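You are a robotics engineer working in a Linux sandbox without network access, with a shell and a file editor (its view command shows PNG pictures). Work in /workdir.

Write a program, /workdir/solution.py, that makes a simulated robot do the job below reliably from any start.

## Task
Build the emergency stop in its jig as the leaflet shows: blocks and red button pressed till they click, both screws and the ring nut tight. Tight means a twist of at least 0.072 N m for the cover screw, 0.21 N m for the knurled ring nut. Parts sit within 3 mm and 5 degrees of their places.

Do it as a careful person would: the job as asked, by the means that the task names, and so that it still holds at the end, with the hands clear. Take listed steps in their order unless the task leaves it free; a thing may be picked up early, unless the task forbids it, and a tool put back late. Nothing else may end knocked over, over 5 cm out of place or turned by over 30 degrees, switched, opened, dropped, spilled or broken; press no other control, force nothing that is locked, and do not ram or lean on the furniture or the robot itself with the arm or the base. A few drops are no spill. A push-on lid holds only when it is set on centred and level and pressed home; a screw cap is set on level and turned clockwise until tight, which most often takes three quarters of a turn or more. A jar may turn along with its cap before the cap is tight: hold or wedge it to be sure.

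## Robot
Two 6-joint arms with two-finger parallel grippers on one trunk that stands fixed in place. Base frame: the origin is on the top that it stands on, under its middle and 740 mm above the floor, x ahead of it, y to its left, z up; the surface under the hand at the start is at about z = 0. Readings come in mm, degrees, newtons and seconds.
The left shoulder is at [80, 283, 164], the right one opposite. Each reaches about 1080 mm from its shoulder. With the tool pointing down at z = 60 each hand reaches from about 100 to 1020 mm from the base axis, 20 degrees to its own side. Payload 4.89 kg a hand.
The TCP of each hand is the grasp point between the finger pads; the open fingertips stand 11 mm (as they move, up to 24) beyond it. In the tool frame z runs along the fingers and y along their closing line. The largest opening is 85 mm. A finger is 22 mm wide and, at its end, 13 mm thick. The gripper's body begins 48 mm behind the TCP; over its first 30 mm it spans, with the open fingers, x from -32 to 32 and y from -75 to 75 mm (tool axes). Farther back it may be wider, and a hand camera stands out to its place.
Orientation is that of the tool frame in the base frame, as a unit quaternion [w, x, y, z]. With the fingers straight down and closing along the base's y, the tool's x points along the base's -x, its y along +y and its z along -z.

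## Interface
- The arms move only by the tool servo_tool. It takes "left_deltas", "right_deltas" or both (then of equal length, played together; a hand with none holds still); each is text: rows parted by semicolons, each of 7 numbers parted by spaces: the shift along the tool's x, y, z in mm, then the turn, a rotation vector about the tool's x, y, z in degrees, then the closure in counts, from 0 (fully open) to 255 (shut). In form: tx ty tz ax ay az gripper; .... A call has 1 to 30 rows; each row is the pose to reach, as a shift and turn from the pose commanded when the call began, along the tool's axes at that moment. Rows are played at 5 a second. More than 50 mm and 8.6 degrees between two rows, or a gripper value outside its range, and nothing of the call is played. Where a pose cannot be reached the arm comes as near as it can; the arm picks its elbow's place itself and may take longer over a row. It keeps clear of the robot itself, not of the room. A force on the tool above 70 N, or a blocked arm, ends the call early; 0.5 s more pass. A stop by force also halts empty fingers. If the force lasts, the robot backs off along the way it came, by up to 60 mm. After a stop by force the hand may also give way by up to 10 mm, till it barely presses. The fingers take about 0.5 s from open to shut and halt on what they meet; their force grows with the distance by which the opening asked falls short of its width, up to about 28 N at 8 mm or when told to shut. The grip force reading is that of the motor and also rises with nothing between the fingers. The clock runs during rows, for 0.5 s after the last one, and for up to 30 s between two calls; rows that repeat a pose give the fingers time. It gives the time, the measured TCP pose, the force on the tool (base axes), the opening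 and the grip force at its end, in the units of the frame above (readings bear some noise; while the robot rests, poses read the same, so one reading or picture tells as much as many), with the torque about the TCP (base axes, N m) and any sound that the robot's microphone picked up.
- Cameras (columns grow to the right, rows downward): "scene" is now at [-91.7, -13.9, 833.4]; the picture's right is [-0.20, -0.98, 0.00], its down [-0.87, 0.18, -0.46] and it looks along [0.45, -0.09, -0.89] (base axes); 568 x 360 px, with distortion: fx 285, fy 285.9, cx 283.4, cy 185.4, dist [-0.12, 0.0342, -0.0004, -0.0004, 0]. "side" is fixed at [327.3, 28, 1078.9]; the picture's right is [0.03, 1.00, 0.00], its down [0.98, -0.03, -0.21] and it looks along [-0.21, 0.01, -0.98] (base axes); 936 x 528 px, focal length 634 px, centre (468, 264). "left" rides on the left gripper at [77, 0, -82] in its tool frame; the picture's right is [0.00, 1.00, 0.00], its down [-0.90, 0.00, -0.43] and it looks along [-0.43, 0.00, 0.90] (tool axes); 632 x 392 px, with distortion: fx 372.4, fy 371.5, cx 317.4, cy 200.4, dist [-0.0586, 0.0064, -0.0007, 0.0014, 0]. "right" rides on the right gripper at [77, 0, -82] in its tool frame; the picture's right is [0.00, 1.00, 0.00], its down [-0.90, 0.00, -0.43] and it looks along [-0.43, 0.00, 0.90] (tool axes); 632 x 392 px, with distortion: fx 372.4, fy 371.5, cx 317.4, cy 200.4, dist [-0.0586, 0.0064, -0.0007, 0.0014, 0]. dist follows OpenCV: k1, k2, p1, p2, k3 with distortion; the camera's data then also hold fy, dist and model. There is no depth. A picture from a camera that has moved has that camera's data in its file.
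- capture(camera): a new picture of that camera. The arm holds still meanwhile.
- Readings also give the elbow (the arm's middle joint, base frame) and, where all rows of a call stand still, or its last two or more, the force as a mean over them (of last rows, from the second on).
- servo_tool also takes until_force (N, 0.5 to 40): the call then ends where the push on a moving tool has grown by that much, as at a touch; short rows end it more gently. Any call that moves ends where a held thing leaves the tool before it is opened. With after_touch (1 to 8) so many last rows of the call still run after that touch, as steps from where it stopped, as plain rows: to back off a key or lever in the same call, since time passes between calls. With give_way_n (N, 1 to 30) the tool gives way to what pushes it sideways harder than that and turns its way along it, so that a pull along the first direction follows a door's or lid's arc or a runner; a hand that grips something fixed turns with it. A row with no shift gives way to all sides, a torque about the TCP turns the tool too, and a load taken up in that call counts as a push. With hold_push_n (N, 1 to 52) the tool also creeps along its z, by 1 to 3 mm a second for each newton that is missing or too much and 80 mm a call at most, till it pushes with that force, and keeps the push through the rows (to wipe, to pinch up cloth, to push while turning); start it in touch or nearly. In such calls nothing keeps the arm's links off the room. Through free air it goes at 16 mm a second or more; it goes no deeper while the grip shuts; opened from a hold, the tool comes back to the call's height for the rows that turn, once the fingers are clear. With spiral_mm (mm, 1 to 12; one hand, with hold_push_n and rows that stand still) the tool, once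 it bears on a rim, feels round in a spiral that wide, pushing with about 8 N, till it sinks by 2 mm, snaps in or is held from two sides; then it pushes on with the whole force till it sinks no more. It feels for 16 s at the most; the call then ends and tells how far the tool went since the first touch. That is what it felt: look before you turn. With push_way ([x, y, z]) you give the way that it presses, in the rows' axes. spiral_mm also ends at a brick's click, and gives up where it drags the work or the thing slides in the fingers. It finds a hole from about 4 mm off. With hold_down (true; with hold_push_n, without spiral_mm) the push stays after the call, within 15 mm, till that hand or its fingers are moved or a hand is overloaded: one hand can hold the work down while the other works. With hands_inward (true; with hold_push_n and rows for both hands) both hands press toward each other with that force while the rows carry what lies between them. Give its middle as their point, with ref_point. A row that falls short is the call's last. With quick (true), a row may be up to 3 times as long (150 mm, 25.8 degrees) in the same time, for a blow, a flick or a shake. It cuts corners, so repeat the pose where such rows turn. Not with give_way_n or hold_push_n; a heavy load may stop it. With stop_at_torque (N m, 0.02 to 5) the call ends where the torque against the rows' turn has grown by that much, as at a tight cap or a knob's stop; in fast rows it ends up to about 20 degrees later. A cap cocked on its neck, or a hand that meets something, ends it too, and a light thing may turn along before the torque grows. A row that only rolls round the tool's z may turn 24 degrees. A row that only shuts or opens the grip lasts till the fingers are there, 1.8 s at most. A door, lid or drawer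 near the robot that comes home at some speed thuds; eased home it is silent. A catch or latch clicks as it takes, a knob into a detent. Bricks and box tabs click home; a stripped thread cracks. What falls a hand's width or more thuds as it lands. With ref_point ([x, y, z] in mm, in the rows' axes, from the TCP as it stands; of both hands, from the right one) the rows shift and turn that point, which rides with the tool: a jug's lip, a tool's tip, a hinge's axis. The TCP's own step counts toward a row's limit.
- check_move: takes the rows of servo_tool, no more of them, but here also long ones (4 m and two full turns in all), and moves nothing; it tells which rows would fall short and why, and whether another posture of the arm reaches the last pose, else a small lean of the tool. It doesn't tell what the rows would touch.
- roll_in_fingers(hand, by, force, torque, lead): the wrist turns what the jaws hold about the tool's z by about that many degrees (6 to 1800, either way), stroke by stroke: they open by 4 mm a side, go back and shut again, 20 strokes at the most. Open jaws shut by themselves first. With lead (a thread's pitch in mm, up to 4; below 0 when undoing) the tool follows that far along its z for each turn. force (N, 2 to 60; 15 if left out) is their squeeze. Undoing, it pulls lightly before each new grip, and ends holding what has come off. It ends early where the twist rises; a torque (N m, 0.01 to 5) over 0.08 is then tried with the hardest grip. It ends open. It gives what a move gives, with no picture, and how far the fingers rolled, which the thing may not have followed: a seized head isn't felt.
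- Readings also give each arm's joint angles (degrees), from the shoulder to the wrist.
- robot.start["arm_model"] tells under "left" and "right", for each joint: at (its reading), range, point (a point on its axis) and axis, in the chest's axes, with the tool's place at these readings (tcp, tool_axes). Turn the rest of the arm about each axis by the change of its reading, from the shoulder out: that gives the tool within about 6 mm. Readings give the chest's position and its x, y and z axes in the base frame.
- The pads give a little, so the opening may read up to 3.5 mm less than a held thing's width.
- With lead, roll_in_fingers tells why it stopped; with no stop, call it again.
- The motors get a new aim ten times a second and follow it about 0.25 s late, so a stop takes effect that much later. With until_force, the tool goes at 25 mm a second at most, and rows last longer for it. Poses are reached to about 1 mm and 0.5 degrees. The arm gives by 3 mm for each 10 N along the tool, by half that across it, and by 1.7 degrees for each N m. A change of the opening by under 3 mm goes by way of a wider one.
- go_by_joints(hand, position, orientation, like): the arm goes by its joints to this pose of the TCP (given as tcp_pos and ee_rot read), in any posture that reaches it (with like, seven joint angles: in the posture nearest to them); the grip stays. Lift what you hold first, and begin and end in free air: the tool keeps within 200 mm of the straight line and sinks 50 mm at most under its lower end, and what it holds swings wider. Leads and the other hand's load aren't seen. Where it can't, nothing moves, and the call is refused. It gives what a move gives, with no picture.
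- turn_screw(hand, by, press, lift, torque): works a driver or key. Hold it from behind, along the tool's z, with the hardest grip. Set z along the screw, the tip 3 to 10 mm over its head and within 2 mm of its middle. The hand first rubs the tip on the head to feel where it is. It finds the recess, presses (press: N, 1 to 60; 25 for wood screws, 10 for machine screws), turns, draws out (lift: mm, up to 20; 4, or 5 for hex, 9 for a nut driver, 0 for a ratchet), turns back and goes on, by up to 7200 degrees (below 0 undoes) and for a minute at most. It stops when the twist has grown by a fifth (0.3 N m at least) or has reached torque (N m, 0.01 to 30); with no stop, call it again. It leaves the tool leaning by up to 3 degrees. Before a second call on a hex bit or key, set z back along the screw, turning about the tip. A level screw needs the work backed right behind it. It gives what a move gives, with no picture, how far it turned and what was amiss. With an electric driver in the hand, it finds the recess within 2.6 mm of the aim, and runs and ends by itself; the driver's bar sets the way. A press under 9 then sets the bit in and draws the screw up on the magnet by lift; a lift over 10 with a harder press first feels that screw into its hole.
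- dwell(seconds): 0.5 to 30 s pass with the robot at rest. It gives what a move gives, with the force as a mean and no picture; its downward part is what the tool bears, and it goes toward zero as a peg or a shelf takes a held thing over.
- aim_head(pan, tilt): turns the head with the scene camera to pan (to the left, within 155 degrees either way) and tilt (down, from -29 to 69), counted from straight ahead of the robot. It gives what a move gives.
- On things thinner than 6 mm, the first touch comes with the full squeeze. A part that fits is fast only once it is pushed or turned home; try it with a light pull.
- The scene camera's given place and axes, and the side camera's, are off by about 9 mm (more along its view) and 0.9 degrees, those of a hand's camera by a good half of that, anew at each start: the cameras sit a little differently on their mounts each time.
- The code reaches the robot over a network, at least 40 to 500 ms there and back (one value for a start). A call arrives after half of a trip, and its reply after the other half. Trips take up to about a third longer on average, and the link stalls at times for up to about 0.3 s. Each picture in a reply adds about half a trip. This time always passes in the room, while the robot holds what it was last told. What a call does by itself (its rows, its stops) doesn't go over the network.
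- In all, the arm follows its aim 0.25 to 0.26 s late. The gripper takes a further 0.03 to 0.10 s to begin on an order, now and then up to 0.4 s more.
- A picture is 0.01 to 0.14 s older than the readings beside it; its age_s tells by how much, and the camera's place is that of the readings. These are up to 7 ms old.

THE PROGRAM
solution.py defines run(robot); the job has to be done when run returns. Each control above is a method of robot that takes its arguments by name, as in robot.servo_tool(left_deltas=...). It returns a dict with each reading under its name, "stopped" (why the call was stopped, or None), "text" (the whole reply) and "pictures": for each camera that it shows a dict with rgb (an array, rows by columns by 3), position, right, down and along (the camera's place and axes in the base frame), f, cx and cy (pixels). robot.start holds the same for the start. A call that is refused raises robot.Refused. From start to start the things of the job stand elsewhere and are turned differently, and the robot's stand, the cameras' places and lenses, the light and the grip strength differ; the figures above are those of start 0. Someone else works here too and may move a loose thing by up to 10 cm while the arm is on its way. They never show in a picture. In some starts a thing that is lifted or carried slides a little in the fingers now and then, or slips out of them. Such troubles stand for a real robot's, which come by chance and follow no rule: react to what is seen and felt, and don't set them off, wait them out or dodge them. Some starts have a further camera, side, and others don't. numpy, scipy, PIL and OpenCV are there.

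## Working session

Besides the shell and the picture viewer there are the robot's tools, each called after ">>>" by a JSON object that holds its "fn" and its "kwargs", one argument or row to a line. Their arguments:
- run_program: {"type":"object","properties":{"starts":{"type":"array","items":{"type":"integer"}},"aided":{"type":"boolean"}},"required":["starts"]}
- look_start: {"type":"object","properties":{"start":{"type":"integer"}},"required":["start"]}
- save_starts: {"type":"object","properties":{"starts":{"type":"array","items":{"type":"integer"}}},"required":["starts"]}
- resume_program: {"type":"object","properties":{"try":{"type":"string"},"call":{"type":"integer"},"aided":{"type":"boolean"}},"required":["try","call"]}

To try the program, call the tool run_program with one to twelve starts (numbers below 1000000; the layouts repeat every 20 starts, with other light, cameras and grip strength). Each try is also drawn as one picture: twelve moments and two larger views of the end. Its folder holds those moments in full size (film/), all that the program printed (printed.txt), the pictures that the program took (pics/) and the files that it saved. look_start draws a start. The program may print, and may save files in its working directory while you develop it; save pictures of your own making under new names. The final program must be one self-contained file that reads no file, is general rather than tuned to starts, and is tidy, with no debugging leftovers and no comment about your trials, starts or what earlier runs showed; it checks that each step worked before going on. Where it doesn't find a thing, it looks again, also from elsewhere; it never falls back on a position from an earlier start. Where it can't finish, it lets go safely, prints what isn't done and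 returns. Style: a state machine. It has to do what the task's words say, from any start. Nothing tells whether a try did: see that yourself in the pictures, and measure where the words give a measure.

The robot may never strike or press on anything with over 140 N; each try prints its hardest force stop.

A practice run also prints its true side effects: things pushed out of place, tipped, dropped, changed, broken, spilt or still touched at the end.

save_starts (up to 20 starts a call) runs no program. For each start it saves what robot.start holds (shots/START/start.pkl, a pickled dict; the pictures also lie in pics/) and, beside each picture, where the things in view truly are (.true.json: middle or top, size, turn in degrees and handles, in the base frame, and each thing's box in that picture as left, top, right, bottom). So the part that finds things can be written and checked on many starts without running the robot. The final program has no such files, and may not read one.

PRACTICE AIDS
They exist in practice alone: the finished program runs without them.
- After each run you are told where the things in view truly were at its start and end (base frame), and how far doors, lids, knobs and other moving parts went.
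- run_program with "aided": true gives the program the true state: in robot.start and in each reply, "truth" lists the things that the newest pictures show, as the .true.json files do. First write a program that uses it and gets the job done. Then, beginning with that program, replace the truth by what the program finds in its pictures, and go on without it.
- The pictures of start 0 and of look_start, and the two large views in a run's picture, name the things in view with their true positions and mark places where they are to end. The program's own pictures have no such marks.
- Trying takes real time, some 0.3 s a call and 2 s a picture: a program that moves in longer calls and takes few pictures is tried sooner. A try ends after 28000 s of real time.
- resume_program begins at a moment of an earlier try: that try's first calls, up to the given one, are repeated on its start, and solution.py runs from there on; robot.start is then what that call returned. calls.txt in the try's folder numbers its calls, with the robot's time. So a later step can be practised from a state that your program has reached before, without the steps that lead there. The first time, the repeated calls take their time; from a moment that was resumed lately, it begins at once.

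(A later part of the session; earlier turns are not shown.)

```bash
cd /workdir && cat dev/lib.py dev/truth.py dev/collect.py dev/t_hover.py dev/t_find.py dev/t_cal.py dev/t_plan2.py mont.py; ls runs; ls runs/031_start0 runs/031_start0/* | head -60
```

```text
import glob,os,json,pickle,time,sys
for f in sorted(glob.glob('/workdir/src/*.py'))+['/workdir/dev/truth.py']: exec(compile(open(f).read(),f,'exec'))
np.set_printoptions(precision=2,suppress=True,linewidth=170)
class Fake:
    """Kinematic stand-in for the robot."""
    class Refused(Exception): pass
    def __init__(s,start):
        s.start=start; s.now=dict(start); s.n=0; s.rows=0
    def servo_tool(s,**kw):
        s.n+=1
        for h in SIDE:
            if h+'_deltas' in kw:
                rows=np.array([r.split() for r in kw[h+'_deltas'].split(';')],float); s.rows+=len(rows)
                P=[Pose(vec(0,0,0),np.eye(3))]+[Pose(r[:3],turn(r[3:6])) for r in rows]
                for a,b in zip(P,P[1:]): assert norm(a.p-b.p)<50 and a.angle_to(b)<8.6,(norm(a.p-b.p),a.angle_to(b))
                q=Pose(np.array(s.now[h+'_tcp_pos']),Rotation.from_quat(np.roll(s.now[h+'_ee_rot'],-1)).as_matrix())@P[-1]
                s.now[h+'_tcp_pos']=list(q.p); s.now[h+'_ee_rot']=list(np.roll(Rotation.from_matrix(q.R).as_quat(),1)); s.now[h+'_width']=85-rows[-1,6]/3
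        s.now['stopped']=None; s.now['text']=''
        return dict(s.now)
def start_truth(s):
    T=[]
    for f in glob.glob(f'/workdir/shots/{s}/pics/*.true.json'): T+=json.load(open(f))['things']
    return T
def tyaw(q): return round(bearing((turn(-swing(-UP,q.R[:,2]))@q.R@DOWNWARD)[:,0]))
def rundir(s): return glob.glob(f'/workdir/runs/03[012]_start{s}')[0]
DRV={2:(57,198,78),3:(256,-220,-103),8:(31,228,77),11:(99,131,89),15:(265,-199,-99),16:(81,238,72),17:(23,206,63)}
LEAF={2:(-196,-12,90),8:(-177,-96,90),16:(-174,49,86),17:(-189,82,94)}
def load_rig(s):
    st=pickle.load(open(rundir(s)+'/start.pkl','rb')); T=start_truth(s)
    if s in DRV: T.append(dict(name='driver',centre=[*DRV[s][:2],15],yaw=DRV[s][2]))
    if s in LEAF: T.append(dict(name='leaflet',centre=[*LEAF[s][:2],133],yaw=LEAF[s][2]))
    rig=Rig(Fake(st),true_things(T)); rig.floor=0; rig.dir=rundir(s)
    f=f'/workdir/dev/mount{s}.pkl'
    rig.good={h:Pose(*v) for h,v in pickle.load(open(f,'rb')).items()} if os.path.exists(f) else None
    return rig
def load_view(rig,name):
    o=pickle.load(open(name if '/' in name else f'{rig.dir}/{name}.pkl','rb')); rig.readings.update(o['readings']); a=rig.arms[o['hand']]; a.opening=0
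    v=a.view_of(o['picture']); v.truth=o.get('truth'); return v
def overlay(v,items,sc=2,box=None,blind=False):
    im=v.rgb[:,:,::-1].astype(np.uint8).copy()
    if blind: cv2.drawContours(im,cv2.findContours(v.blind,cv2.RETR_LIST,cv2.CHAIN_APPROX_NONE)[0],-1,(0,255,255),1)
    im=cv2.resize(im,None,fx=sc,fy=sc,interpolation=cv2.INTER_CUBIC); U=[]
    for shape,pose in items:
        uv=v.project(pose.apply(shape.edges(pose.inv().apply(v.pose.p))[0])); U.append(uv)
        for q in uv: cv2.circle(im,tuple(np.round(((np.clip(q,-999,999)+.5)*sc-.5)*8).astype(int)),8,(255,0,255),-1,cv2.LINE_AA,3)
    if box:
        c=np.clip(((U[0].min(0)+U[0].max(0))/2*sc).astype(int),0,v.size.astype(int)*sc); im=cv2.copyMakeBorder(im,box,box,box,box,0); im=im[c[1]+box//2:c[1]+box//2+box,c[0]+box//2:c[0]+box//2+box]
    return im
def sheet(ims,cols,f='/workdir/v/a.png'):
    ims=list(ims)
    while len(ims)%cols: ims.append(ims[0]*0)
    cv2.imwrite(f,np.vstack([np.hstack(ims[i:i+cols]) for i in range(0,len(ims),cols)]))
def true_things(T):
    """Things from a list of truth entries (upright parts)."""
    out=[]; seen=set()
    for t in T:
        key=(t['name'],tuple(t['centre']))
        if key in seen: continue
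        seen.add(key); n=t['name']; x,y,z=t['centre']; yaw=t['yaw']
        if n=='contact block': out.append(Thing('contact',CONTACT,upright(x,y,0,yaw+90)))
        elif n=='terminal block': out.append(Thing('terminal',TERMINAL,upright(x,y,0,yaw+90)))
        elif n=='switch cover': out.append(Thing('cover',COVER,upright(x,y,0,yaw)))
        elif 'nut' in n: out.append(Thing('nut',NUT,upright(x,y,30,yaw),30))
        elif 'button' in n: out.append(Thing('button',BUTTON,upright(x,y,20,yaw),30))
        elif n=='leaflet':
            out.append(Thing('leaflet',LEAFLET,upright(x,y,0,yaw+90)@Pose(vec(-92,0,0),turn([0,27,0])),0,15))
        elif 'driver' in n:
            R=turn([0,0,yaw+180])@turn([0,87.5,0]); out.append(Thing('driver',DRIVER,Pose(vec(x,y,15)-101.5*R[:,2]-1.5*UP,R)))
        elif 'ring' in n:
            s=1 if yaw<0 else -1; out.append(Thing('ring',RING,upright(x,y,42,yaw),30))
            out.append(Thing('tray',TRAY,upright(x-28*s,y-35*s,0,yaw)))
            out.append(Thing('jig',JIG,upright(x-28*s,y+215*s,0,yaw)))
            out.append(Thing('case',CASE,upright(x-28*s,y+215*s,0,yaw)))
            for dy in(15,-25): out.append(Thing('screw',SCREW,upright(x-68*s,y+dy*s,5,yaw),30))
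    return out

import pickle,time,traceback
LOG=open('log.txt','w')
def log(*a): print(*a,file=LOG,flush=True)
def run(robot):
    rig=Rig(robot,[]); T=list(robot.start['truth']); t0=time.time()
    def snap(arm,name):
        o=rig.call('capture',camera=arm.hand); T.extend(o['truth'])
        pickle.dump(dict(hand=arm.hand,picture=o['pictures'][arm.hand],truth=o['truth'],readings={k:v for k,v in rig.readings.items() if k not in('pictures','truth','arm_model')}),open(name+'.pkl','wb'))
        log(name,arm.hand,rig.readings['t'],round(time.time()-t0),np.round(arm.pose.p),round(norm(arm.pose.p-arm.aim.p),2),arm.read('joint angles'),np.round([arm.skeleton([arm.pose]).heading[0],arm.skeleton([arm.pose]).roll[0]]))
    pickle.dump(robot.start,open('start.pkl','wb'))
    for a in rig.arms.values(): a.line(a.aim.at_height(430),40)
    for yaw in(180,0):
        for h,a in rig.arms.items(): a.travel(pointing_down([230,190*SIDE[h],480],yaw))
        for h,a in rig.arms.items(): snap(a,f's{h[0]}{yaw}')
    things=true_things(T); rig.things+=things; rig.floor=0
    for t in things: t.doubt=max(t.doubt,2)
    log([(t.name,np.round(t.middle)) for t in things])
    by={t.name:t for t in things}
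    for h,a in rig.arms.items():
        used=[]
        for k,(d,side) in enumerate([(210,0),(250,60),(200,-30),(260,-70),(190,25)]):
            L=a.lookouts(by['jig'].middle,d,side)
            if used: L.sort(key=lambda q:-min(min(q.angle_to(u) for u in used),80))
            for q in L[:3]:
                try: a.travel(q)
                except Blocked as e: log(e); continue
                used.append(q); snap(a,f'j{h[0]}{k}'); break
    seats=[(by['case'].pose@upright(0,0,40,y),0) for y in(90,-90)]
    for k,t in enumerate(things):
        try:
            if t.name in('contact','terminal','cover','nut','button','ring') or t is by['screw']:
                G=[g for g in reachable_grips(rig.arms.values(),t,grips_on(t))[:30] if crowding(g.arm,[g.tool,g.hover],tool_spheres(g.opening))<np.inf]
                g=G[0]; g.arm.travel(g.hover,g.opening); snap(g.arm,f'h{t.name}{k}')
            elif t.name=='driver':
                a=rig.arms['left' if t.middle[1]<0 and abs(t.middle[0])<150 or t.middle[1]>0 and t.middle[0]>150 else 'right']
                a.travel(a.lookouts(t.middle,270)[0],85); snap(a,f'h{t.name}{k}')
        except Exception as e: log(t.name,traceback.format_exc())
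exec(open('/workdir/dev/lib.py').read())
ims=[]; E={}
for s in map(int,sys.argv[1:]):
    rig=load_rig(s); truth=rig.things
    for h,a in rig.arms.items(): a.mount=rig.good[h]
    for f in sorted(glob.glob(rig.dir+'/h*.pkl')):
        n=os.path.basename(f)[1:-4].rstrip('0123456789'); v=load_view(rig,f); t0=time.time()
        c=v.hit(v.centre,30); t=min([t for t in truth if t.name==n],key=lambda t:norm(t.middle-c))
        F=Finder(v,t.shape,[o for o in truth if o is not t]).finds(t.middle,130)
        if not F: print(s,n,'NONE'); ims.insert(0,overlay(v,[(t.shape,t.pose)],2,380,True)); continue
        g=F[0]; pose,ag=refine(v,t.shape,g.pose,[o for o in truth if o is not t],(2,1.5))
        e=pose.apply(t.shape.middle)-t.middle; dy=wrap(pose.yaw-t.pose.yaw,t.shape.period or 360) if t.shape.period or n=='driver' else 0
        E.setdefault(n,[]).append((e[0],e[1],dy,g.overlap,ag,time.time()-t0))
        if norm(e[:2])>(6 if n=='driver' else 1.3) or abs(dy)>2 or abs(pose.tilt-t.pose.tilt)>5: print(s,n,e,round(dy,1),round(g.overlap,2),round(ag,2),round(pose.tilt)); ims.insert(0,overlay(v,[(t.shape,pose)],2,380,True))
        else: ims.append(overlay(v,[(t.shape,pose)],1.2 if n=='driver' else 1.5 if n=='cover' else 3,380))
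for n,e in E.items(): e=np.array(e); print(n.ljust(9),'median abs',np.median(abs(e),0),'max',abs(e).max(0)[:3],'min',e.min(0)[3:5])
sheet(ims[:15],5)
exec(open('/workdir/dev/lib.py').read())
bad=[]
for s in map(int,sys.argv[1:]):
    rig=load_rig(s); truth=rig.things; by={t.name:t for t in truth}; t0=time.time()
    for h,a in rig.arms.items(): a.mount=rig.good[h]
    SV=[load_view(rig,n) for n in('sl180','sr180','sl0','sr0')]
    known=[by['jig'],by['case']]; out=[]
    for name,shape in [('leaflet',LEAFLET),('tray',TRAY),('ring',RING),('button',BUTTON),('cover',COVER),('driver',DRIVER),('contact',CONTACT),('contact',CONTACT),('terminal',TERMINAL),('nut',NUT),('screw',SCREW),('screw',SCREW)]:
        F=sorted([f for v in SV for f in Finder(v,shape,known).finds()],key=lambda f:-f.score)
        if not F: out.append(f'{name} NONE'); continue
        f=F[0]; t=Thing(name,shape,f.pose,f.ground); known.append(t)
        C=[o for o in truth if o.name==name]
        if not C: out.append(f'{name} {f.pose.p} {f.pose.yaw:.0f}'); continue
        e=min(norm(o.middle-t.middle) for o in C); o=min(C,key=lambda o:norm(o.middle-t.middle))
        dy=wrap(o.pose.yaw-f.pose.yaw,shape.period if shape.period else 360) if shape.period or name=='driver' else 0
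        other=[g for g in F if min(norm(o.middle-g.pose.apply(shape.middle)) for o in C)>30][:1]
        out.append(f'{name[:4]} {e:.1f}/{dy:.0f} {f.overlap:.2f}/{f.agreement:.1f}'+(f' [{other[0].overlap:.2f}/{other[0].agreement:.1f}]' if other and other[0].overlap>.45 else '')+(' TILT' if abs(f.pose.tilt-o.pose.tilt)>5 else ''))
        if e>(25 if name=='leaflet' else 5) or abs(dy)>10: bad.append(overlay(f.view,[(shape,f.pose)],3,380,True))
    print(s,'; '.join(out),round(time.time()-t0,1))
if bad: sheet(bad[:15],5)
exec(open('/workdir/dev/lib.py').read())
ims=[]
for s in map(int,sys.argv[1:]):
    rig=load_rig(s); by={t.name:t for t in rig.things}; out={}; t0=time.time()
    SV=[load_view(rig,n) for n in('sl180','sr180','sl0','sr0')]
    F=sorted([f for v in SV for f in Finder(v,JIG,[]).finds()],key=lambda f:-f.score); j=F[0]
    wrong=[f for f in F if norm(f.pose.p-by['jig'].pose.p)>30][:1]
    Lf=sorted([f for v in SV for f in Finder(v,LEAFLET,[by['jig']]).finds()],key=lambda f:-f.score)
    print(s,'jig',j.pose.p-by['jig'].pose.p,round(j.pose.yaw,1),round(j.overlap,2),round(j.agreement,2),[(round(f.overlap,2),round(f.agreement,2)) for f in wrong],'leaf',[(np.round(f.pose.p-by['leaflet'].pose.p)[:2] if 'leaflet' in by else f.pose.p[:2],round(f.pose.yaw-(by['leaflet'].pose.yaw if 'leaflet' in by else 0)),round(f.overlap,2)) for f in Lf[:2]],round(time.time()-t0,1))
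    if Lf: ims.append(overlay(Lf[0].view,[(LEAFLET,Lf[0].pose)],1,None,True))
    for h,a in rig.arms.items():
        V=[load_view(rig,f'j{h[0]}{k}') for k in range(5)]; t0=time.time()
        R=[Finder(v,JIG,[]).finds(j.pose.p,60)[0].pose for v in V]; R=[r.turned(UP*180*(r.angle_to(j.pose)>90)) for r in R]
        res=[calibrate(a,V,R,j.pose,j.pose.turned(UP*y)) for y in(0,180)]; res.sort(key=lambda r:-r[3][1].mean()); m,J,C,q=res[0]
        d=a.mount.inv()@m
        print('   ',h[0],d.p,rotvec_of(d.R),J.p[:2]-by['jig'].pose.p[:2],round(C.yaw-by['case'].pose.yaw,2),np.round(q.min(1),2),np.round([r[3][1].mean() for r in res],2),round(time.time()-t0,1)); out[h]=(m.p,m.R)
    pickle.dump(out,open(f'/workdir/dev/mount{s}.pkl','wb'))
sheet(ims[:6],3)
exec(open('/workdir/dev/lib.py').read())
for s,xy in [(3,(82,302)),(7,(69,263)),(17,(105,-292)),(18,(31,87)),(12,(-6,283)),(7,(13,284))]:
    st=pickle.load(open(f'shots/{s}/start.pkl','rb')); things=true_things(start_truth(s)); rob=Fake(st); rig=Rig(rob,things); rig.floor=0
    for t in things: t.doubt=max(t.doubt,1)
    for h,a in rig.arms.items(): a.line(a.aim.at_height(430))
    for h,a in rig.arms.items(): a.travel(pointing_down([230,190*SIDE[h],480],180))
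    t=min(things,key=lambda t:norm(t.pose.p[:2]-xy))
    sp=free_spots(rig,t); print(s,t.name,sp)
    G=reachable_grips(rig.arms.values(),t,grips_on(t))
    for g in G[:8]: print('   ',g.arm.hand,tyaw(g.tool),round(lean_of(g.tool)),g.width,g.opening,round(g.cost),g.arm.own_room([g.tool],tool_spheres(g.opening)),crowding(g.arm,[g.tool,g.hover],tool_spheres(g.opening)))
    g=choose_grip(rig.arms.values(),t,[(upright(*p,a),0) for p in sp for a in range(0,360,45)])
    if g: print(g.arm.hand,tyaw(g.tool),round(lean_of(g.tool)),g.width,g.opening,round(g.cost),g.end.p)
import sys,pickle,cv2,numpy as np
def load(f):
    if f.endswith('.pkl'):
        o=pickle.load(open(f,'rb')); p=o['picture'] if 'picture' in o else list(o['pictures'].values())[0]; return p['rgb'][:,:,::-1].copy()
    return cv2.imread(f)
a=sys.argv[1:]; cols=int(a[0]); sc=float(a[1]); flip=a[2]=='f'; ims=[]
for f in a[3:]:
    crop=None
    if ':' in f: f,c=f.split(':'); crop=list(map(int,c.split(',')))
    im=load(f)
    if crop: im=im[crop[1]:crop[3],crop[0]:crop[2]]
    if flip: im=im[::-1,::-1]
    im=cv2.resize(im,None,fx=sc,fy=sc,interpolation=cv2.INTER_CUBIC if sc>1 else cv2.INTER_AREA)
    cv2.putText(im,f[-26:-4],(4,14),0,0.45,(0,255,255),1)
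    ims.append(im)
h=max(i.shape[0] for i in ims); w=max(i.shape[1] for i in ims)
ims=[cv2.copyMakeBorder(i,0,h-i.shape[0],0,w-i.shape[1],0) for i in ims]
while len(ims)%cols: ims.append(ims[0]*0)
cv2.imwrite('/workdir/v/a.png',np.vstack([np.hstack(ims[i:i+cols]) for i in range(0,len(ims),cols)]))
002_start0
003_start0
004_start6
005_start6
006_start6
007_start6
008_start6
009_start6
010_start6
011_start6
012_start6
013_start6
014_start6
015_start6
016_start6
017_start6
018_start6
019_start6
020_start6
021_start6
022_start6
023_start6
024_start6
025_start6
026_start6
027_start6
028_start6
029_start6
030_start2
030_start7
031_start0
031_start1
031_start10
031_start11
031_start12
031_start13
031_start3
031_start4
031_start5
031_start6
031_start8
031_start9
032_start14
032_start15
032_start16
032_start17
032_start18
032_start19
runs/031_start0/calls.txt
runs/031_start0/film.png
runs/031_start0/hbutton11.pkl
runs/031_start0/hcontact7.pkl
runs/031_start0/hcontact8.pkl
runs/031_start0/hcover0.pkl
runs/031_start0/hdriver13.pkl
runs/031_start0/hnut10.pkl
runs/031_start0/hring1.pkl
runs/031_start0/hscrew6.pkl
runs/031_start0/hterminal9.pkl
runs/031_start0/jl0.pkl
runs/031_start0/jl1.pkl
runs/031_start0/jl2.pkl
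runs/031_start0/jl3.pkl
runs/031_start0/jl4.pkl
runs/031_start0/jr0.pkl
runs/031_start0/jr1.pkl
runs/031_start0/jr2.pkl
runs/031_start0/jr3.pkl
runs/031_start0/jr4.pkl
runs/031_start0/log.txt
runs/031_start0/printed.txt
runs/031_start0/sl0.pkl
runs/031_start0/sl180.pkl
runs/031_start0/solution.py
runs/031_start0/sr0.pkl
runs/031_start0/sr180.pkl
runs/031_start0/start.pkl

runs/031_start0:
calls.txt
film
film.png
hbutton11.pkl
hcontact7.pkl
hcontact8.pkl
hcover0.pkl
hdriver13.pkl
hnut10.pkl
hring1.pkl
hscrew6.pkl
hterminal9.pkl
jl0.pkl
jl1.pkl
jl2.pkl
jl3.pkl
jl4.pkl
jr0.pkl
jr1.pkl
jr2.pkl
jr3.pkl
jr4.pkl
log.txt
pics
printed.txt
sl0.pkl
sl180.pkl
solution.py
sr0.pkl
```

```bash
cd /workdir && export OMP_NUM_THREADS=1 OPENBLAS_NUM_THREADS=1 && sed -i 's/0,v.size.astype(int)\*sc); im=/0,(v.size*sc).astype(int)); im=/' dev/lib.py && time python3 dev/t_hover.py $(seq 0 19)
```

```text
2 cover [ 28.38 -73.8   -0.  ] -0.5 0.85 0.82 0
2 screw [-1.51  0.41  0.  ] 0 0.76 0.52 0
3 terminal [0.58 0.99 0.  ] 5.4 0.89 0.3 0
4 cover [29.26  6.34  0.  ] 0.4 0.98 0.75 0
15 cover [ 3.81 -2.15  0.  ] -0.1 0.97 0.36 0
button    median abs [0.13 0.19 0.   0.94 0.87 0.21] max [0.33 0.48 0.  ] min [0.92 0.83]
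contact   median abs [0.21 0.3  0.37 0.97 0.86 0.28] max [0.83 1.17 0.89] min [0.95 0.73]
cover     median abs [0.24 0.3  0.2  0.98 0.82 0.38] max [29.26 73.8   0.56] min [0.85 0.36]
driver    median abs [0.63 1.78 0.47 0.81 0.44 0.33] max [2.79 3.67 1.25] min [0.78 0.35]
nut       median abs [0.22 0.15 0.   0.93 0.87 0.16] max [0.63 0.5  0.  ] min [0.47 0.82]
ring      median abs [0.08 0.17 0.   0.97 0.87 0.1 ] max [0.27 0.54 0.  ] min [0.7  0.84]
screw     median abs [0.47 0.14 0.   0.86 0.61 0.16] max [1.51 0.72 0.  ] min [0.65 0.45]
terminal  median abs [0.31 0.19 0.44 0.97 0.79 0.29] max [0.8  0.99 5.36] min [0.85 0.3 ]
real	0m52.040s
user	0m49.857s
sys	0m2.861s
```

View /workdir/v/a.png

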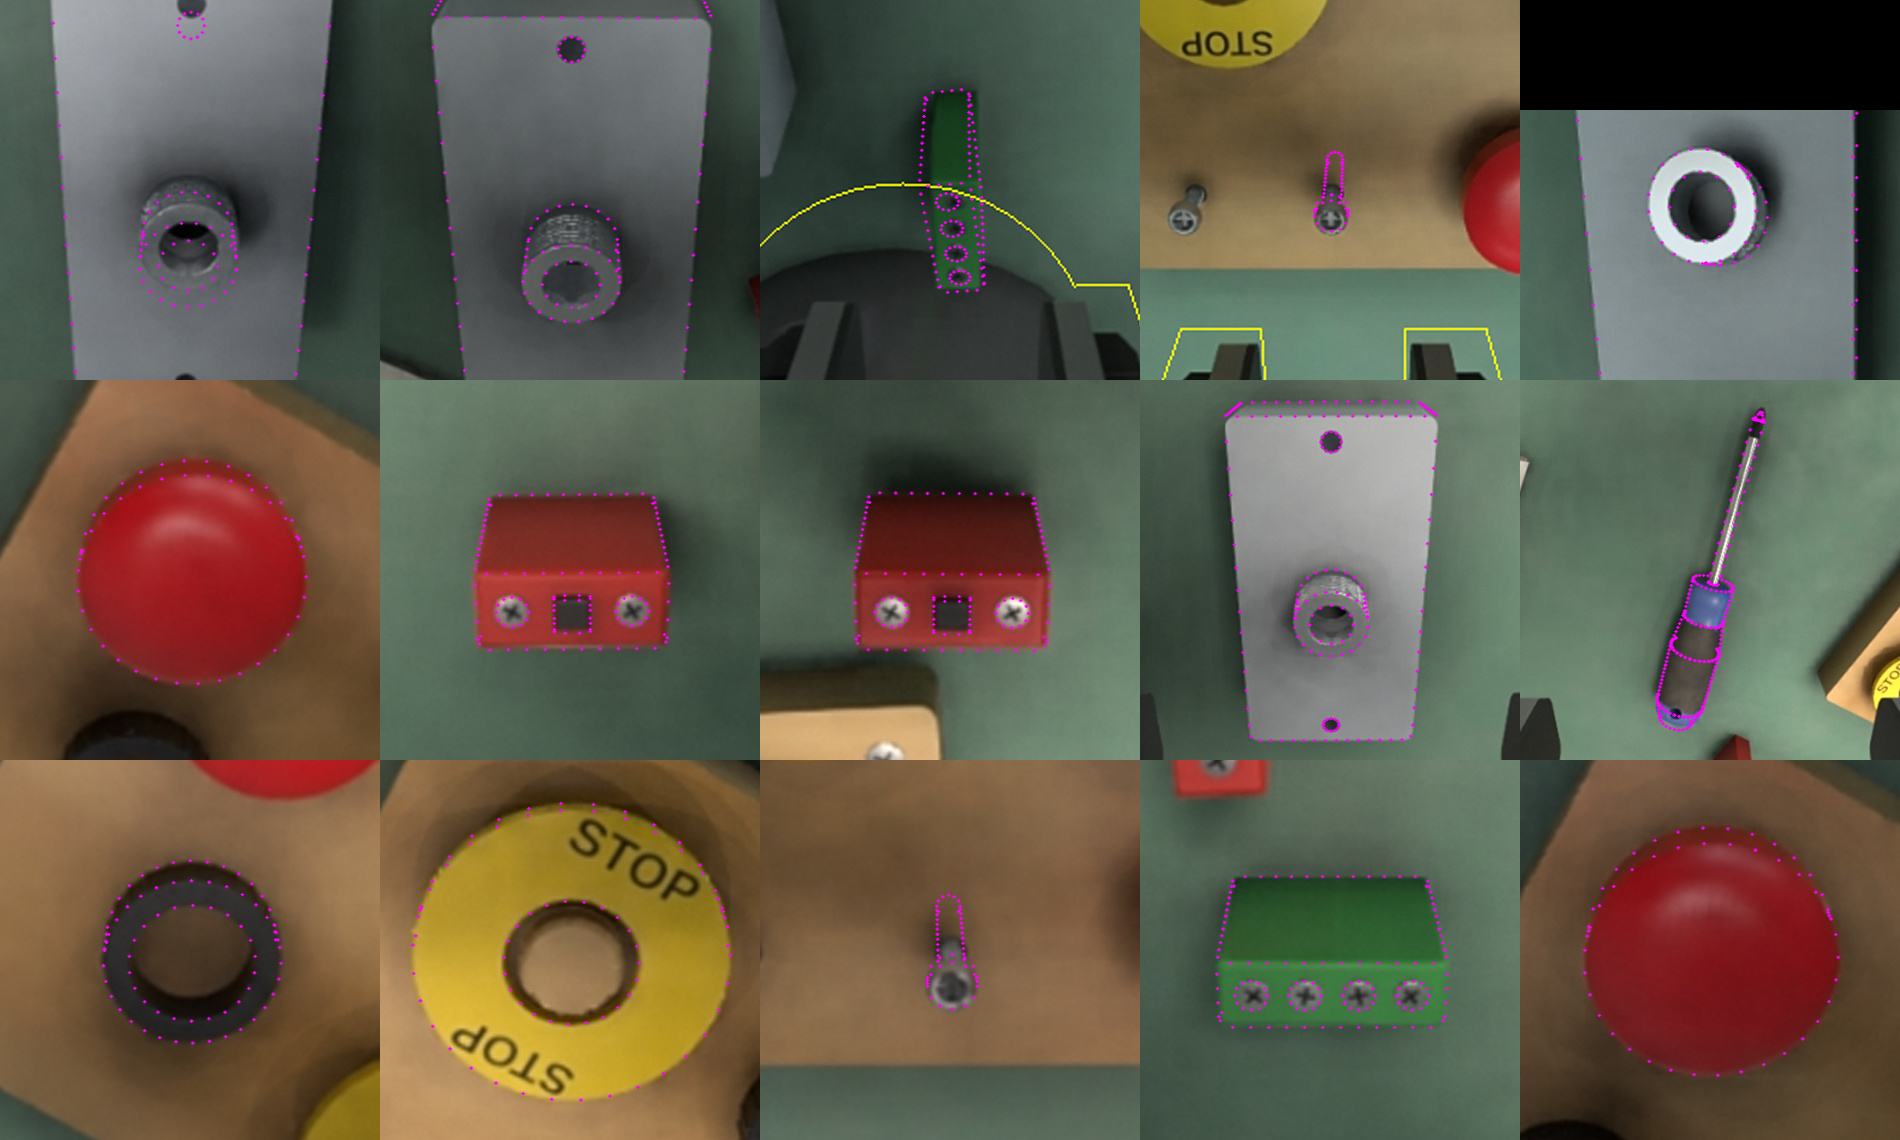

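```bash
cd /workdir && cat dev/base0.py | head -90; for r in 012 014 016 019 020 021 022; do echo == $r; tail -c 1500 runs/${r}_start6/printed.txt | cut -c1-330; done
```

```text
import math, pickle
import numpy as np, cv2
from scipy.spatial.transform import Rotation as Rot

def quat_R(q): return Rot.from_quat([q[1],q[2],q[3],q[0]]).as_matrix()
def R_quat(R):
    x,y,z,w=Rot.from_matrix(R).as_quat(); return [float(w),float(x),float(y),float(z)]
def rot(axis,deg): return Rot.from_rotvec(np.array(axis,float)/np.linalg.norm(axis)*math.radians(deg)).as_matrix()
DOWN=np.diag([-1.,1,-1])
def down(yaw=0,pitch=0,roll=0): return rot([0,0,1],yaw)@rot([0,1,0],-pitch)@rot([1,0,0],roll)@DOWN
CAM=np.array([77.,0,-82]); CAMDIR=np.array([-0.43,0,0.903])
class B:
    def __init__(s,robot):
        s.r=robot; s.last=dict(robot.start); s.grip={'left':0,'right':0}; s.n=0
    def upd(s,o):
        s.last.update(o); return o
    def pose(s,h): return np.array(s.last[h+'_tcp_pos'],float),quat_R(s.last[h+'_ee_rot'])
    def rows(s,h,p,R,step=40,astep=8,g=None):
        p0,R0=s.pose(h)
        if R is None: R=R0
        if g is not None: s.grip[h]=g
        d=R0.T@(np.array(p,float)-p0); rv=Rot.from_matrix(R0.T@R).as_rotvec(degrees=True)
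        n=max(1,math.ceil(np.linalg.norm(d)/step),math.ceil(np.linalg.norm(rv)/astep))
        return n,[list(d*(i+1)/n)+list(rv*(i+1)/n)+[s.grip[h]] for i in range(n)]
    def txt(s,rows): return '; '.join(' '.join(f'{v:.2f}' for v in r[:6])+f' {int(r[6])}' for r in rows)
    def send(s,h,rows,**kw):
        return s.upd(s.r.servo_tool(**{h+'_deltas':s.txt(rows)},**kw))
    def check(s,h,p,R=None):
        n,rows=s.rows(h,p,R)
        return s.r.check_move(**{h+'_deltas':s.txt(rows[:30])})
    def move(s,h,p,R=None,step=40,astep=8,g=None,hold=0,**kw):
        while True:
            n,rows=s.rows(h,p,R,step,astep,g)
            rows+= [rows[-1]]*hold
            o=s.send(h,rows[:30],**kw)
            if n<=30 or o['stopped']: break
        if o['stopped']: print('STOP',o['stopped'])
        return o
    def rel(s,h,d,**kw): return s.move(h,s.pose(h)[0]+d,**kw)
    def setgrip(s,h,g,n=1):
        s.grip[h]=g; return s.send(h,[[0]*6+[g]]*n)
    def look(s,h,target,dist,yaw=0,pitch=0,roll=0):
        R=down(yaw,pitch,roll); cam=np.array(target,float)-R@CAMDIR*dist
        return s.move(h,cam-R@CAM,R,hold=2)
    def cap(s,c,name=None):
        o=s.upd(s.r.capture(camera=c))
        if name: pickle.dump(s.last,open(name+'.pkl','wb'))
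        return o
    def show(s,h,tag=''):
        L=s.last
        print(tag,'t',L['t'],h,L[h+'_tcp_pos'],'F',L[h+'_contact_force'],'T',L[h+'_wrist_torque'],'w',L[h+'_width'],'gf',L[h+'_gripper_force'],'q',L[h+'_joint angles'],'stop',L['stopped'])
LOG=open('log.txt','w')
def log(*a): print(*a,file=LOG,flush=True)
STD=None
def extra(o):
    skip=('left_','right_','chest','head','t:','left joints','right joints')
    return ' | '.join(l[:500] for l in o['text'].split('\n') if not l.startswith(skip))
def show(s,h,tag=''):
    L=s.last; R=s.pose(h)[1]; yaw=math.degrees(math.atan2(-R[1,0],-R[0,0]))
    log(tag,'t',L['t'],L[h+'_tcp_pos'],f'yaw {yaw:.1f} tilt {np.round(np.degrees(R[:2,2]),1)}','F',L[h+'_contact_force'],'T',L[h+'_wrist_torque'],'w',L[h+'_width'],'gf',L[h+'_gripper_force'],extra(L))
B.show=show
def move(s,h,p,R=None,step=40,astep=8,g=None,hold=0,**kw):
    while True:
        n,rows=s.rows(h,p,R,step,astep,g)
        rows+= [rows[-1]]*hold
        o=s.send(h,rows[:30],**kw)
        if n<=30 or o['stopped']: break
    return o
B.move=move
def fine(s,h,p,R,tol=.15,verbose=False,**kw):
    s.move(h,p,R,**kw); E=[]
    for i in range(6):
        p0,R0=s.pose(h); e=np.linalg.norm(p0-p); a=np.degrees(Rot.from_matrix(R0.T@R).magnitude()); E.append((round(float(e),2),round(float(a),2)))
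        if e<tol*1.5 and a<.15: break
        s.move(h,p,R,hold=1)
    if verbose: log('fine',E)
B.fine=fine
def cnt(w): return int(round(np.clip((85-w)/85*255,0,255)))
def truth(o,name):
    return [(t['centre'],t['yaw'],t['tilt']) for t in o.get('truth',[]) if t['name']==name]
def cmdpose(s,h):
    if not hasattr(s,'C'): s.C={}; s.P={}
    if h not in s.C: s.C[h]=s.pose(h); s.P[h]=1.
    return s.C[h]
def rows(s,h,p,R,step=40,astep=8,g=None):
    p0,R0=cmdpose(s,h)
    if R is None: R=R0
    if g is not None: s.grip[h]=g
    d=R0.T@(np.array(p,float)-p0); rv=Rot.from_matrix(R0.T@R).as_rotvec(degrees=True)
    n=max(1,math.ceil(np.linalg.norm(d)/step),math.ceil(np.linalg.norm(rv)/astep))
== 012
== 014
== 016
== 019
== 020
== 021
== 022
```

```bash
cd /workdir && ls runs/003_start0 runs/003_start0/pics runs/002_start0 v | head -80
```

```text
runs/002_start0:
calls.txt
film
film.png
l0.pkl
l1.pkl
l2.pkl
l3.pkl
l4.pkl
l5.pkl
p0.pkl
p1.pkl
p2.pkl
p3.pkl
p4.pkl
pics
printed.txt
solution.py

runs/003_start0:
calls.txt
film
film.png
g000.pkl
g064.pkl
g128.pkl
g160.pkl
g192.pkl
g224.pkl
g255.pkl
j00.pkl
j01.pkl
j02.pkl
j03.pkl
j04.pkl
j05.pkl
j06.pkl
j07.pkl
j08.pkl
j09.pkl
j10.pkl
j11.pkl
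j12.pkl
pics
printed.txt
solution.py

runs/003_start0/pics:
000_left.json
000_left.png
000_right.json
000_right.png
000_scene.json
000_scene.png
000_side.json
000_side.png
006_right.json
006_right.png
008_right.json
008_right.png
011_right.json
011_right.png
013_right.json
013_right.png
015_right.json
015_right.png
018_right.json
018_right.png
020_right.json
020_right.png
022_right.json
022_right.png
024_right.json
024_right.png
027_right.json
027_right.png
029_right.json
029_right.png
032_right.json
032_right.png
```

```bash
cd /workdir && python3 mont.py 3 1.0 f runs/002_start0/l{0,1,2,3,4,5}.pkl; for r in 013 014 015 016 020 021 022; do echo == $r; grep -h -i -E "roll|turn|twist|heard" runs/${r}_start6/log.txt | cut -c1-420 | head -7; done
```

```text
== 013
== 014
roll 0.06 t 403.2 [130.3, 99.1, 88.7] yaw 140.1 tilt [-0.1 -0.2] F [0.6, 0.5, -0.2] T [-0.01, -0.01, 0.01] w 14.9 gf 0.1 fingers rolled: 2.0 | strokes: 2 | stopped: the twist at the wrist rose to the torque asked for
roll 0.09 t 416.6 [130.4, 99.2, 88.5] yaw 132.9 tilt [ 0.1 -0.2] F [0.3, 1.3, -0.4] T [-0.01, 0.02, -0.01] w 14.8 gf 0.2 fingers rolled: 11.0 | strokes: 2 | stopped: the twist at the wrist rose to the torque asked for
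roll 0.12 t 427.0 [130.7, 99.5, 88.8] yaw 60.3 tilt [ 0.1 -0.1] F [0.5, 0.5, 0.6] T [0.02, 0.0, -0.02] w 14.5 gf 0.0 fingers rolled: 90.0 | strokes: 2
roll 0.15 t 457.7 [130.7, 99.5, 89.6] yaw 55.0 tilt [-0.1 -0.1] F [-1.0, -0.6, 0.3] T [0.01, 0.01, -0.01] w 12.4 gf 0.1 fingers rolled: 90.0 | strokes: 3
roll 0.2 t 482.4 [129.5, 98.2, 92.0] yaw 134.1 tilt [-0.1  0. ] F [0.0, 0.3, -0.2] T [0.0, 0.0, 0.04] w 0.0 gf 25.3 fingers rolled: 11.0 | strokes: 1 | stopped: the grip shut on nothing
== 015
== 016
== 020
turn 0.05 t 517.6 [124.5, 95.3, 248.4] yaw -101.0 tilt [ 1.  -4.8] F [-0.4, 0.0, 0.4] T [0.04, 0.03, -0.03] w 33.5 gf 30.8 turned: 67.0 | stopped: the twist has grown
{'stopped': 'the twist has grown', 't': 517.6, 'head pan, tilt': [8.9, 69.6], 'turned': 67.0}
turn 0.08 t 581.0 [125.3, 97.0, 247.6] yaw 8.1 tilt [5.5 2.2] F [0.2, 0.3, 0.5] T [-0.06, -0.02, -0.01] w 33.5 gf 29.9 turned: 0.0 | stopped: the bit has found no recess
{'stopped': 'the bit has found no recess', 't': 581.0, 'head pan, tilt': [8.9, 69.6], 'turned': 0.0}
turn 0.12 t 644.5 [128.1, 97.8, 244.7] yaw -52.3 tilt [ 4.3 -3.8] F [-0.1, -0.5, -1.2] T [0.01, 0.0, 0.01] w 32.8 gf 29.1 turned: 0.0 | stopped: the bit has found no recess
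{'stopped': 'the bit has found no recess', 't': 644.5, 'head pan, tilt': [8.9, 69.6], 'turned': 0.0}
turn 0.16 t 655.6 [128.1, 98.1, 236.7] yaw -75.1 tilt [ 2.4 -5. ] F [-0.1, -0.4, -1.7] T [0.02, 0.0, -0.02] w 32.8 gf 29.0 turned: 0.0 | stopped: the bit has slid off the head
== 021
== 022
```

View /workdir/v/a.png

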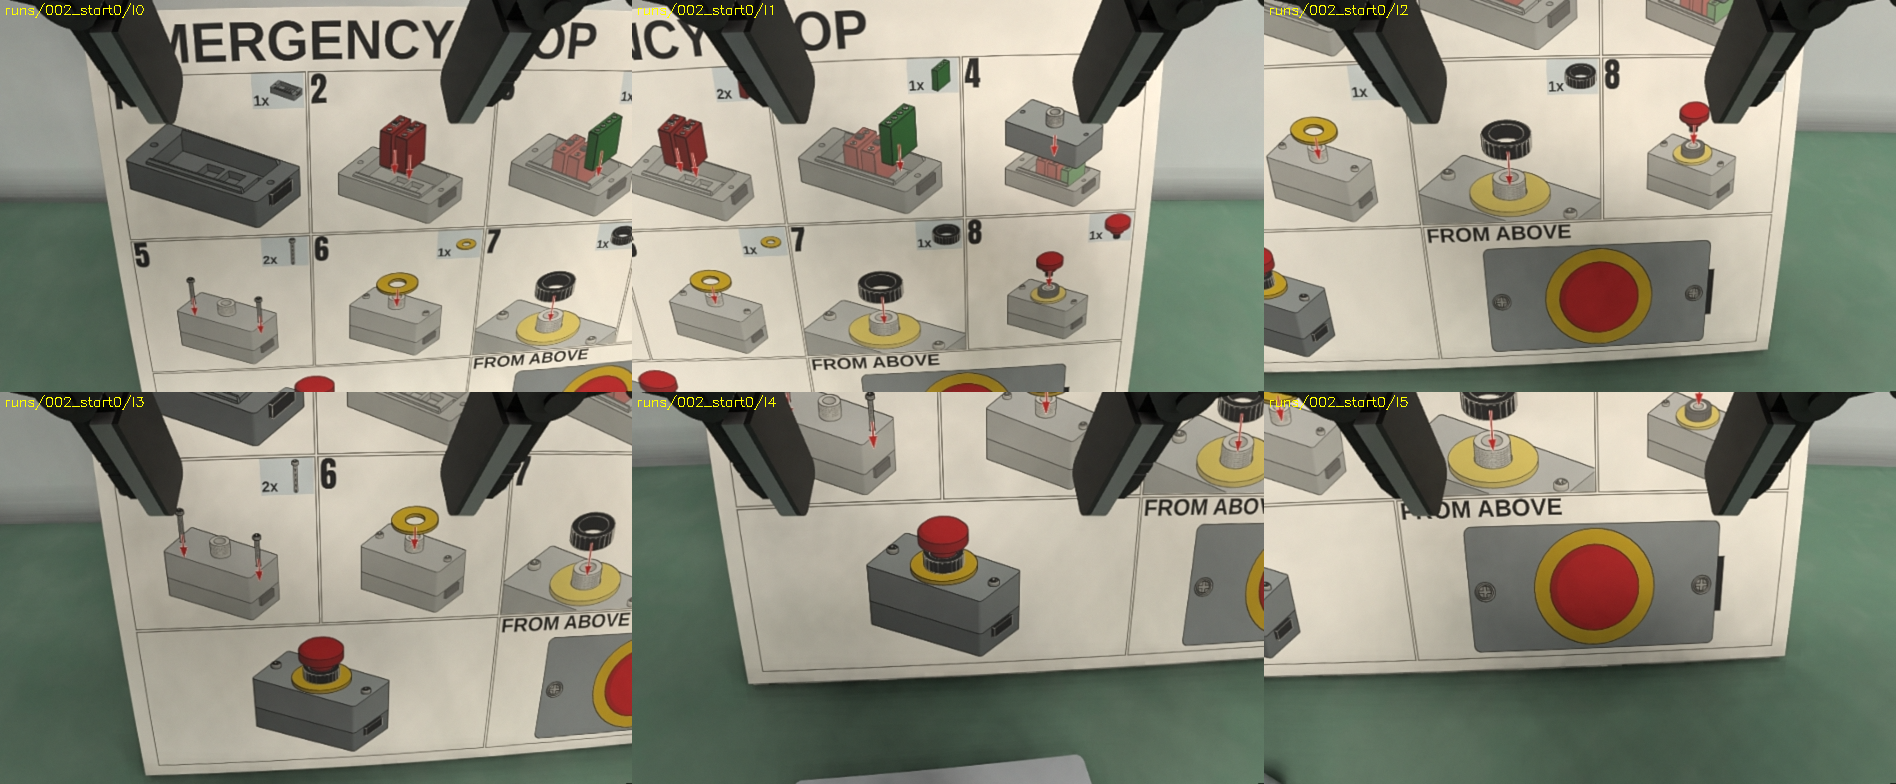

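```bash
cd /workdir && for r in 015 016 022; do echo == $r; cut -c1-200 runs/${r}_start6/log.txt | head -42; done; tail -25 runs/022_start6/solution.py
```

```text
== 015
 t 393.8 [222.0, -215.3, 168.7] yaw 160.4 tilt [22.8 -8.4] F [0.1, 0.4, 0.6] T [-0.03, -0.02, 0.01] w 85.0 gf 0.0 taken
 t 396.0 [284.3, -237.4, 169.2] yaw 160.1 tilt [ 0.2 -0. ] F [0.3, 0.6, 0.6] T [-0.03, -0.01, -0.01] w 85.0 gf 0.1 taken
 t 398.0 [267.3, -171.0, 87.5] yaw 160.1 tilt [-0.2 -0.2] F [-0.6, -0.6, -0.4] T [0.03, 0.03, 0.0] w 85.0 gf 0.1 taken
 t 401.8 [273.7, -167.5, 86.9] yaw 69.9 tilt [-0.1 -0.3] F [1.0, -0.1, 0.1] T [0.01, 0.0, 0.01] w 85.0 gf 0.0 taken
 t 405.6 [221.0, -297.9, 77.0] yaw 160.0 tilt [0.1 0.1] F [0.4, 0.4, 0.0] T [0.02, 0.02, -0.01] w 85.0 gf 0.1 taken
 t 407.8 [344.8, -257.8, 138.4] yaw 160.0 tilt [-22.8   8. ] F [0.5, -1.3, -0.1] T [0.03, 0.02, 0.03] w 85.0 gf 0.0 taken
== 016
 t 412.6 [267.3, -186.3, 114.2] yaw 70.3 tilt [-0.1  0.2] F [-0.3, -0.3, -0.6] T [0.03, 0.02, 0.03] w 55.0 gf 0.0 
 t 414.3 [265.5, -186.6, 27.1] yaw 70.3 tilt [-0.2  0. ] F [0.9, -1.1, 0.0] T [-0.01, 0.07, -0.01] w 55.0 gf 0.0 
grip t 415.8 [265.5, -186.8, 27.1] yaw 70.3 tilt [0.  0.2] F [-0.7, -0.2, 0.3] T [0.04, 0.03, 0.03] w 33.0 gf 31.0 
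 t 416.9 [267.0, -185.3, 59.0] yaw 69.9 tilt [0.1 0.1] F [-0.3, -0.1, -0.1] T [0.06, -0.01, -0.02] w 33.0 gf 30.8 
[([254.0, -223.0, 48.0], -110.0, 0, [[273.0, -170.0, 47.0]])]
 t 419.0 [260.2, -100.2, 198.8] yaw 89.8 tilt [0.  0.2] F [0.5, 0.1, -0.4] T [-0.03, 0.01, 0.01] w 0.0 gf 24.1 
 t 428.1 [260.1, 0.7, 249.5] yaw 90.0 tilt [ 0.1 40.6] F [0.5, -1.0, -0.1] T [-0.03, 0.01, 0.0] w 0.0 gf 24.9 
[([266.0, -69.0, 15.0], -80.0, 22, [[256.0, -13.0, 15.0]])]
 t 431.8 [258.6, 301.1, 499.4] yaw -90.2 tilt [-0.  -0.2] F [-0.4, -0.8, -0.2] T [-0.02, -0.04, 0.0] w 50.4 gf 0.1 
 t 434.0 [260.3, 93.4, 324.5] yaw -90.1 tilt [ -0.1 -40.4] F [-0.5, -0.4, -0.7] T [-0.03, -0.02, -0.01] w 50.4 gf 0.0 
 t 438.0 [260.1, 36.8, 269.3] yaw -89.9 tilt [  0.  -40.4] F [-0.6, -0.7, 1.2] T [0.0, -0.01, 0.0] w 50.4 gf 0.1 
[([266.0, -69.0, 15.0], -80.0, 22, [[256.0, -13.0, 15.0]])]
grip t 440.2 [260.0, 37.0, 269.1] yaw -89.9 tilt [  0.1 -40.7] F [0.1, 0.0, -0.6] T [0.02, 0.0, -0.02] w 0.1 gf 25.6 
 t 440.2 [260.1, 0.7, 249.5] yaw 90.0 tilt [ 0.1 40.6] F [-0.5, -0.6, -0.6] T [0.0, -0.02, 0.04] w 0.0 gf 24.9 
[([266.0, -69.0, 15.0], -80.0, 22, [[256.0, -13.0, 15.0]])]
rel t 442.3 [260.0, 37.0, 269.1] yaw -89.9 tilt [  0.1 -40.7] F [-0.4, 0.2, 1.1] T [0.03, -0.01, 0.01] w 0.1 gf 25.0 
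[([266.0, -69.0, 15.0], -80.0, 22, [[256.0, -13.0, 15.0]])]
 t 446.2 [300.0, -350.1, 349.8] yaw 44.8 tilt [0. 0.] F [-0.2, -0.3, 0.2] T [0.03, 0.01, 0.03] w 54.7 gf 0.1 
 t 448.1 [199.7, 99.1, 330.3] yaw -89.8 tilt [ 0.3 -0.2] F [-0.5, -1.2, -0.6] T [-0.05, 0.0, -0.02] w 0.1 gf 24.8 
[([266.0, -69.0, 15.0], -80.0, 22, [[256.0, -13.0, 15.0]])]
 t 449.7 [128.7, 99.7, 289.6] yaw -89.7 tilt [-0.   0.2] F [0.2, 0.3, 0.5] T [-0.01, 0.01, -0.02] w 0.1 gf 25.3 
[([266.0, -69.0, 15.0], -80.0, 22, [[256.0, -13.0, 15.0]])]
== 022
fine [0.58, 0.86, 0.5, 0.51, 0.51, 0.51, 0.51, 0.1]
 t 397.1 [130.1, 99.1, 89.3] yaw 150.0 tilt [ 0.1 -0. ] F [-0.1, 0.8, -0.4] T [0.02, -0.02, 0.0] w 16.2 gf 0.1 
grip t 398.6 [129.9, 99.3, 89.1] yaw 150.0 tilt [ 0.1 -0. ] F [0.1, -1.7, 0.0] T [0.01, -0.02, 0.02] w 8.7 gf 31.2 
0.04 t 399.9 [129.9, 99.3, 89.1] yaw 149.3 tilt [ 0.1 -0. ] F [0.2, 0.2, 0.4] T [-0.01, 0.03, 0.01] w 8.7 gf 31.1 stopped in row 3 (right hand): the torque grew by the amount asked; the commanded pose
    [91.0] [-90.0]
0.05 t 401.2 [129.9, 99.3, 89.1] yaw 148.0 tilt [ 0.1 -0. ] F [0.6, -0.1, -0.4] T [0.0, -0.03, 0.01] w 8.7 gf 31.4 stopped in row 3 (right hand): the torque grew by the amount asked; the commanded pos
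    [90.0] [-91.0]
0.06 t 406.2 [130.0, 99.4, 89.1] yaw 139.8 tilt [ 0.1 -0.1] F [0.2, 0.5, -1.2] T [-0.01, 0.02, -0.03] w 8.7 gf 30.7 stopped in row 14 (right hand): the torque grew by the amount asked; the commanded p
    [81.0] [-91.0]
0.07 t 407.4 [130.0, 99.5, 89.1] yaw 139.0 tilt [ 0.1 -0.1] F [0.0, 0.5, 1.0] T [0.04, 0.02, -0.02] w 8.7 gf 30.2 stopped in row 3 (right hand): the torque grew by the amount asked; the commanded pose
    [81.0] [-91.0]
0.08 t 408.6 [130.0, 99.5, 89.1] yaw 138.4 tilt [ 0.1 -0.1] F [-0.1, 0.3, -0.3] T [-0.02, 0.0, -0.02] w 8.7 gf 31.5 stopped in row 3 (right hand): the torque grew by the amount asked; the commanded po
    [81.0] [-91.0]
0.09 t 409.9 [130.0, 99.5, 89.1] yaw 137.3 tilt [ 0.1 -0. ] F [0.0, -1.3, 0.4] T [0.02, -0.04, -0.01] w 8.7 gf 30.4 stopped in row 3 (right hand): the torque grew by the amount asked; the commanded po
    [80.0] [-91.0]
0.1 t 414.0 [130.0, 99.6, 89.1] yaw 132.1 tilt [ 0.1 -0. ] F [0.5, -0.6, 0.1] T [-0.01, -0.02, 0.0] w 8.7 gf 30.3 stopped in row 9 (right hand): the torque grew by the amount asked; the commanded pose
    [77.0] [-91.0]
0.11 t 419.5 [130.2, 100.0, 89.2] yaw 118.4 tilt [ 0.  -0.2] F [-0.8, -0.8, 0.2] T [-0.03, 0.0, 0.05] w 8.7 gf 31.0 
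    [74.0] [-91.0]
0.12 t 424.2 [130.4, 100.1, 89.2] yaw 104.3 tilt [ 0.  -0.2] F [0.1, -0.1, 0.6] T [0.03, -0.02, 0.02] w 8.7 gf 30.3 
    [74.0] [-90.0]
0.13 t 430.1 [130.2, 100.0, 89.0] yaw 90.3 tilt [0.3 0. ] F [0.8, -1.0, 0.4] T [-0.04, -0.03, 0.03] w 8.7 gf 30.5 
    [72.0] [-90.0]
0.14 t 434.8 [130.4, 99.6, 88.9] yaw 76.5 tilt [ 0.1 -0.1] F [1.1, -0.1, 0.1] T [0.03, -0.01, 0.07] w 8.7 gf 31.2 
    [71.0] [-90.0]
0.16 t 439.5 [130.7, 99.4, 88.9] yaw 62.4 tilt [ 0.2 -0. ] F [-0.8, -0.6, -0.6] T [0.05, -0.01, 0.04] w 8.7 gf 30.9 
    [70.0] [-90.0]
        K=s.P[h]/(s.P[h]+1); s.P[h]*=1-K; pm,Rm=s.pose(h); p=p+K*(pm-p); R=Rot.from_rotvec(K*Rot.from_matrix(Rm@R.T).as_rotvec()).as_matrix()@R
    s.C[h]=(p,R); return o
def fine(s,h,p,R,tol=.35,verbose=False,**kw):
    s.move(h,p,R,**kw); E=[]; p=np.array(p,float); q=p.copy()
    for i in range(8):
        e=s.pose(h)[0]-p; E.append(round(float(np.linalg.norm(e[:2])),2))
        if E[-1]<tol: break
        q[:2]-=.5*e[:2]; s.move(h,q,R)
    if verbose: log('fine',E)
    return q
def rel(s,h,d,**kw): return s.move(h,cmdpose(s,h)[0]+d,**kw)
B.rows=rows; B.send=send; B.fine=fine; B.rel=rel
_upd=B.upd
def upd(s,o):
    _upd(s,o)
    if 'short' in o['text']: log('!!',extra(o))
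    return o
B.upd=upd
def run(robot):
    b=B(robot); h='right'; b.grip[h]=cnt(16)
    b.move(h,[130.1,99.2,92],down(90)); b.fine(h,[130.1,99.2,89.0],down(150),verbose=True); b.show(h)
    b.setgrip(h,255,3); b.show(h,'grip')
    for tq in (.04,.05,.06,.07,.08,.09,.10,.11,.12,.13,.14,.16):
        o=b.send(h,[[0,0,0,0,0,i*.7,255] for i in range(1,21)],stop_at_torque=tq); b.show(h,f'{tq}')
        log('   ',[t[1] for t in truth(o,'cover screw')],[t[1] for t in truth(o,'switch cover')])
```

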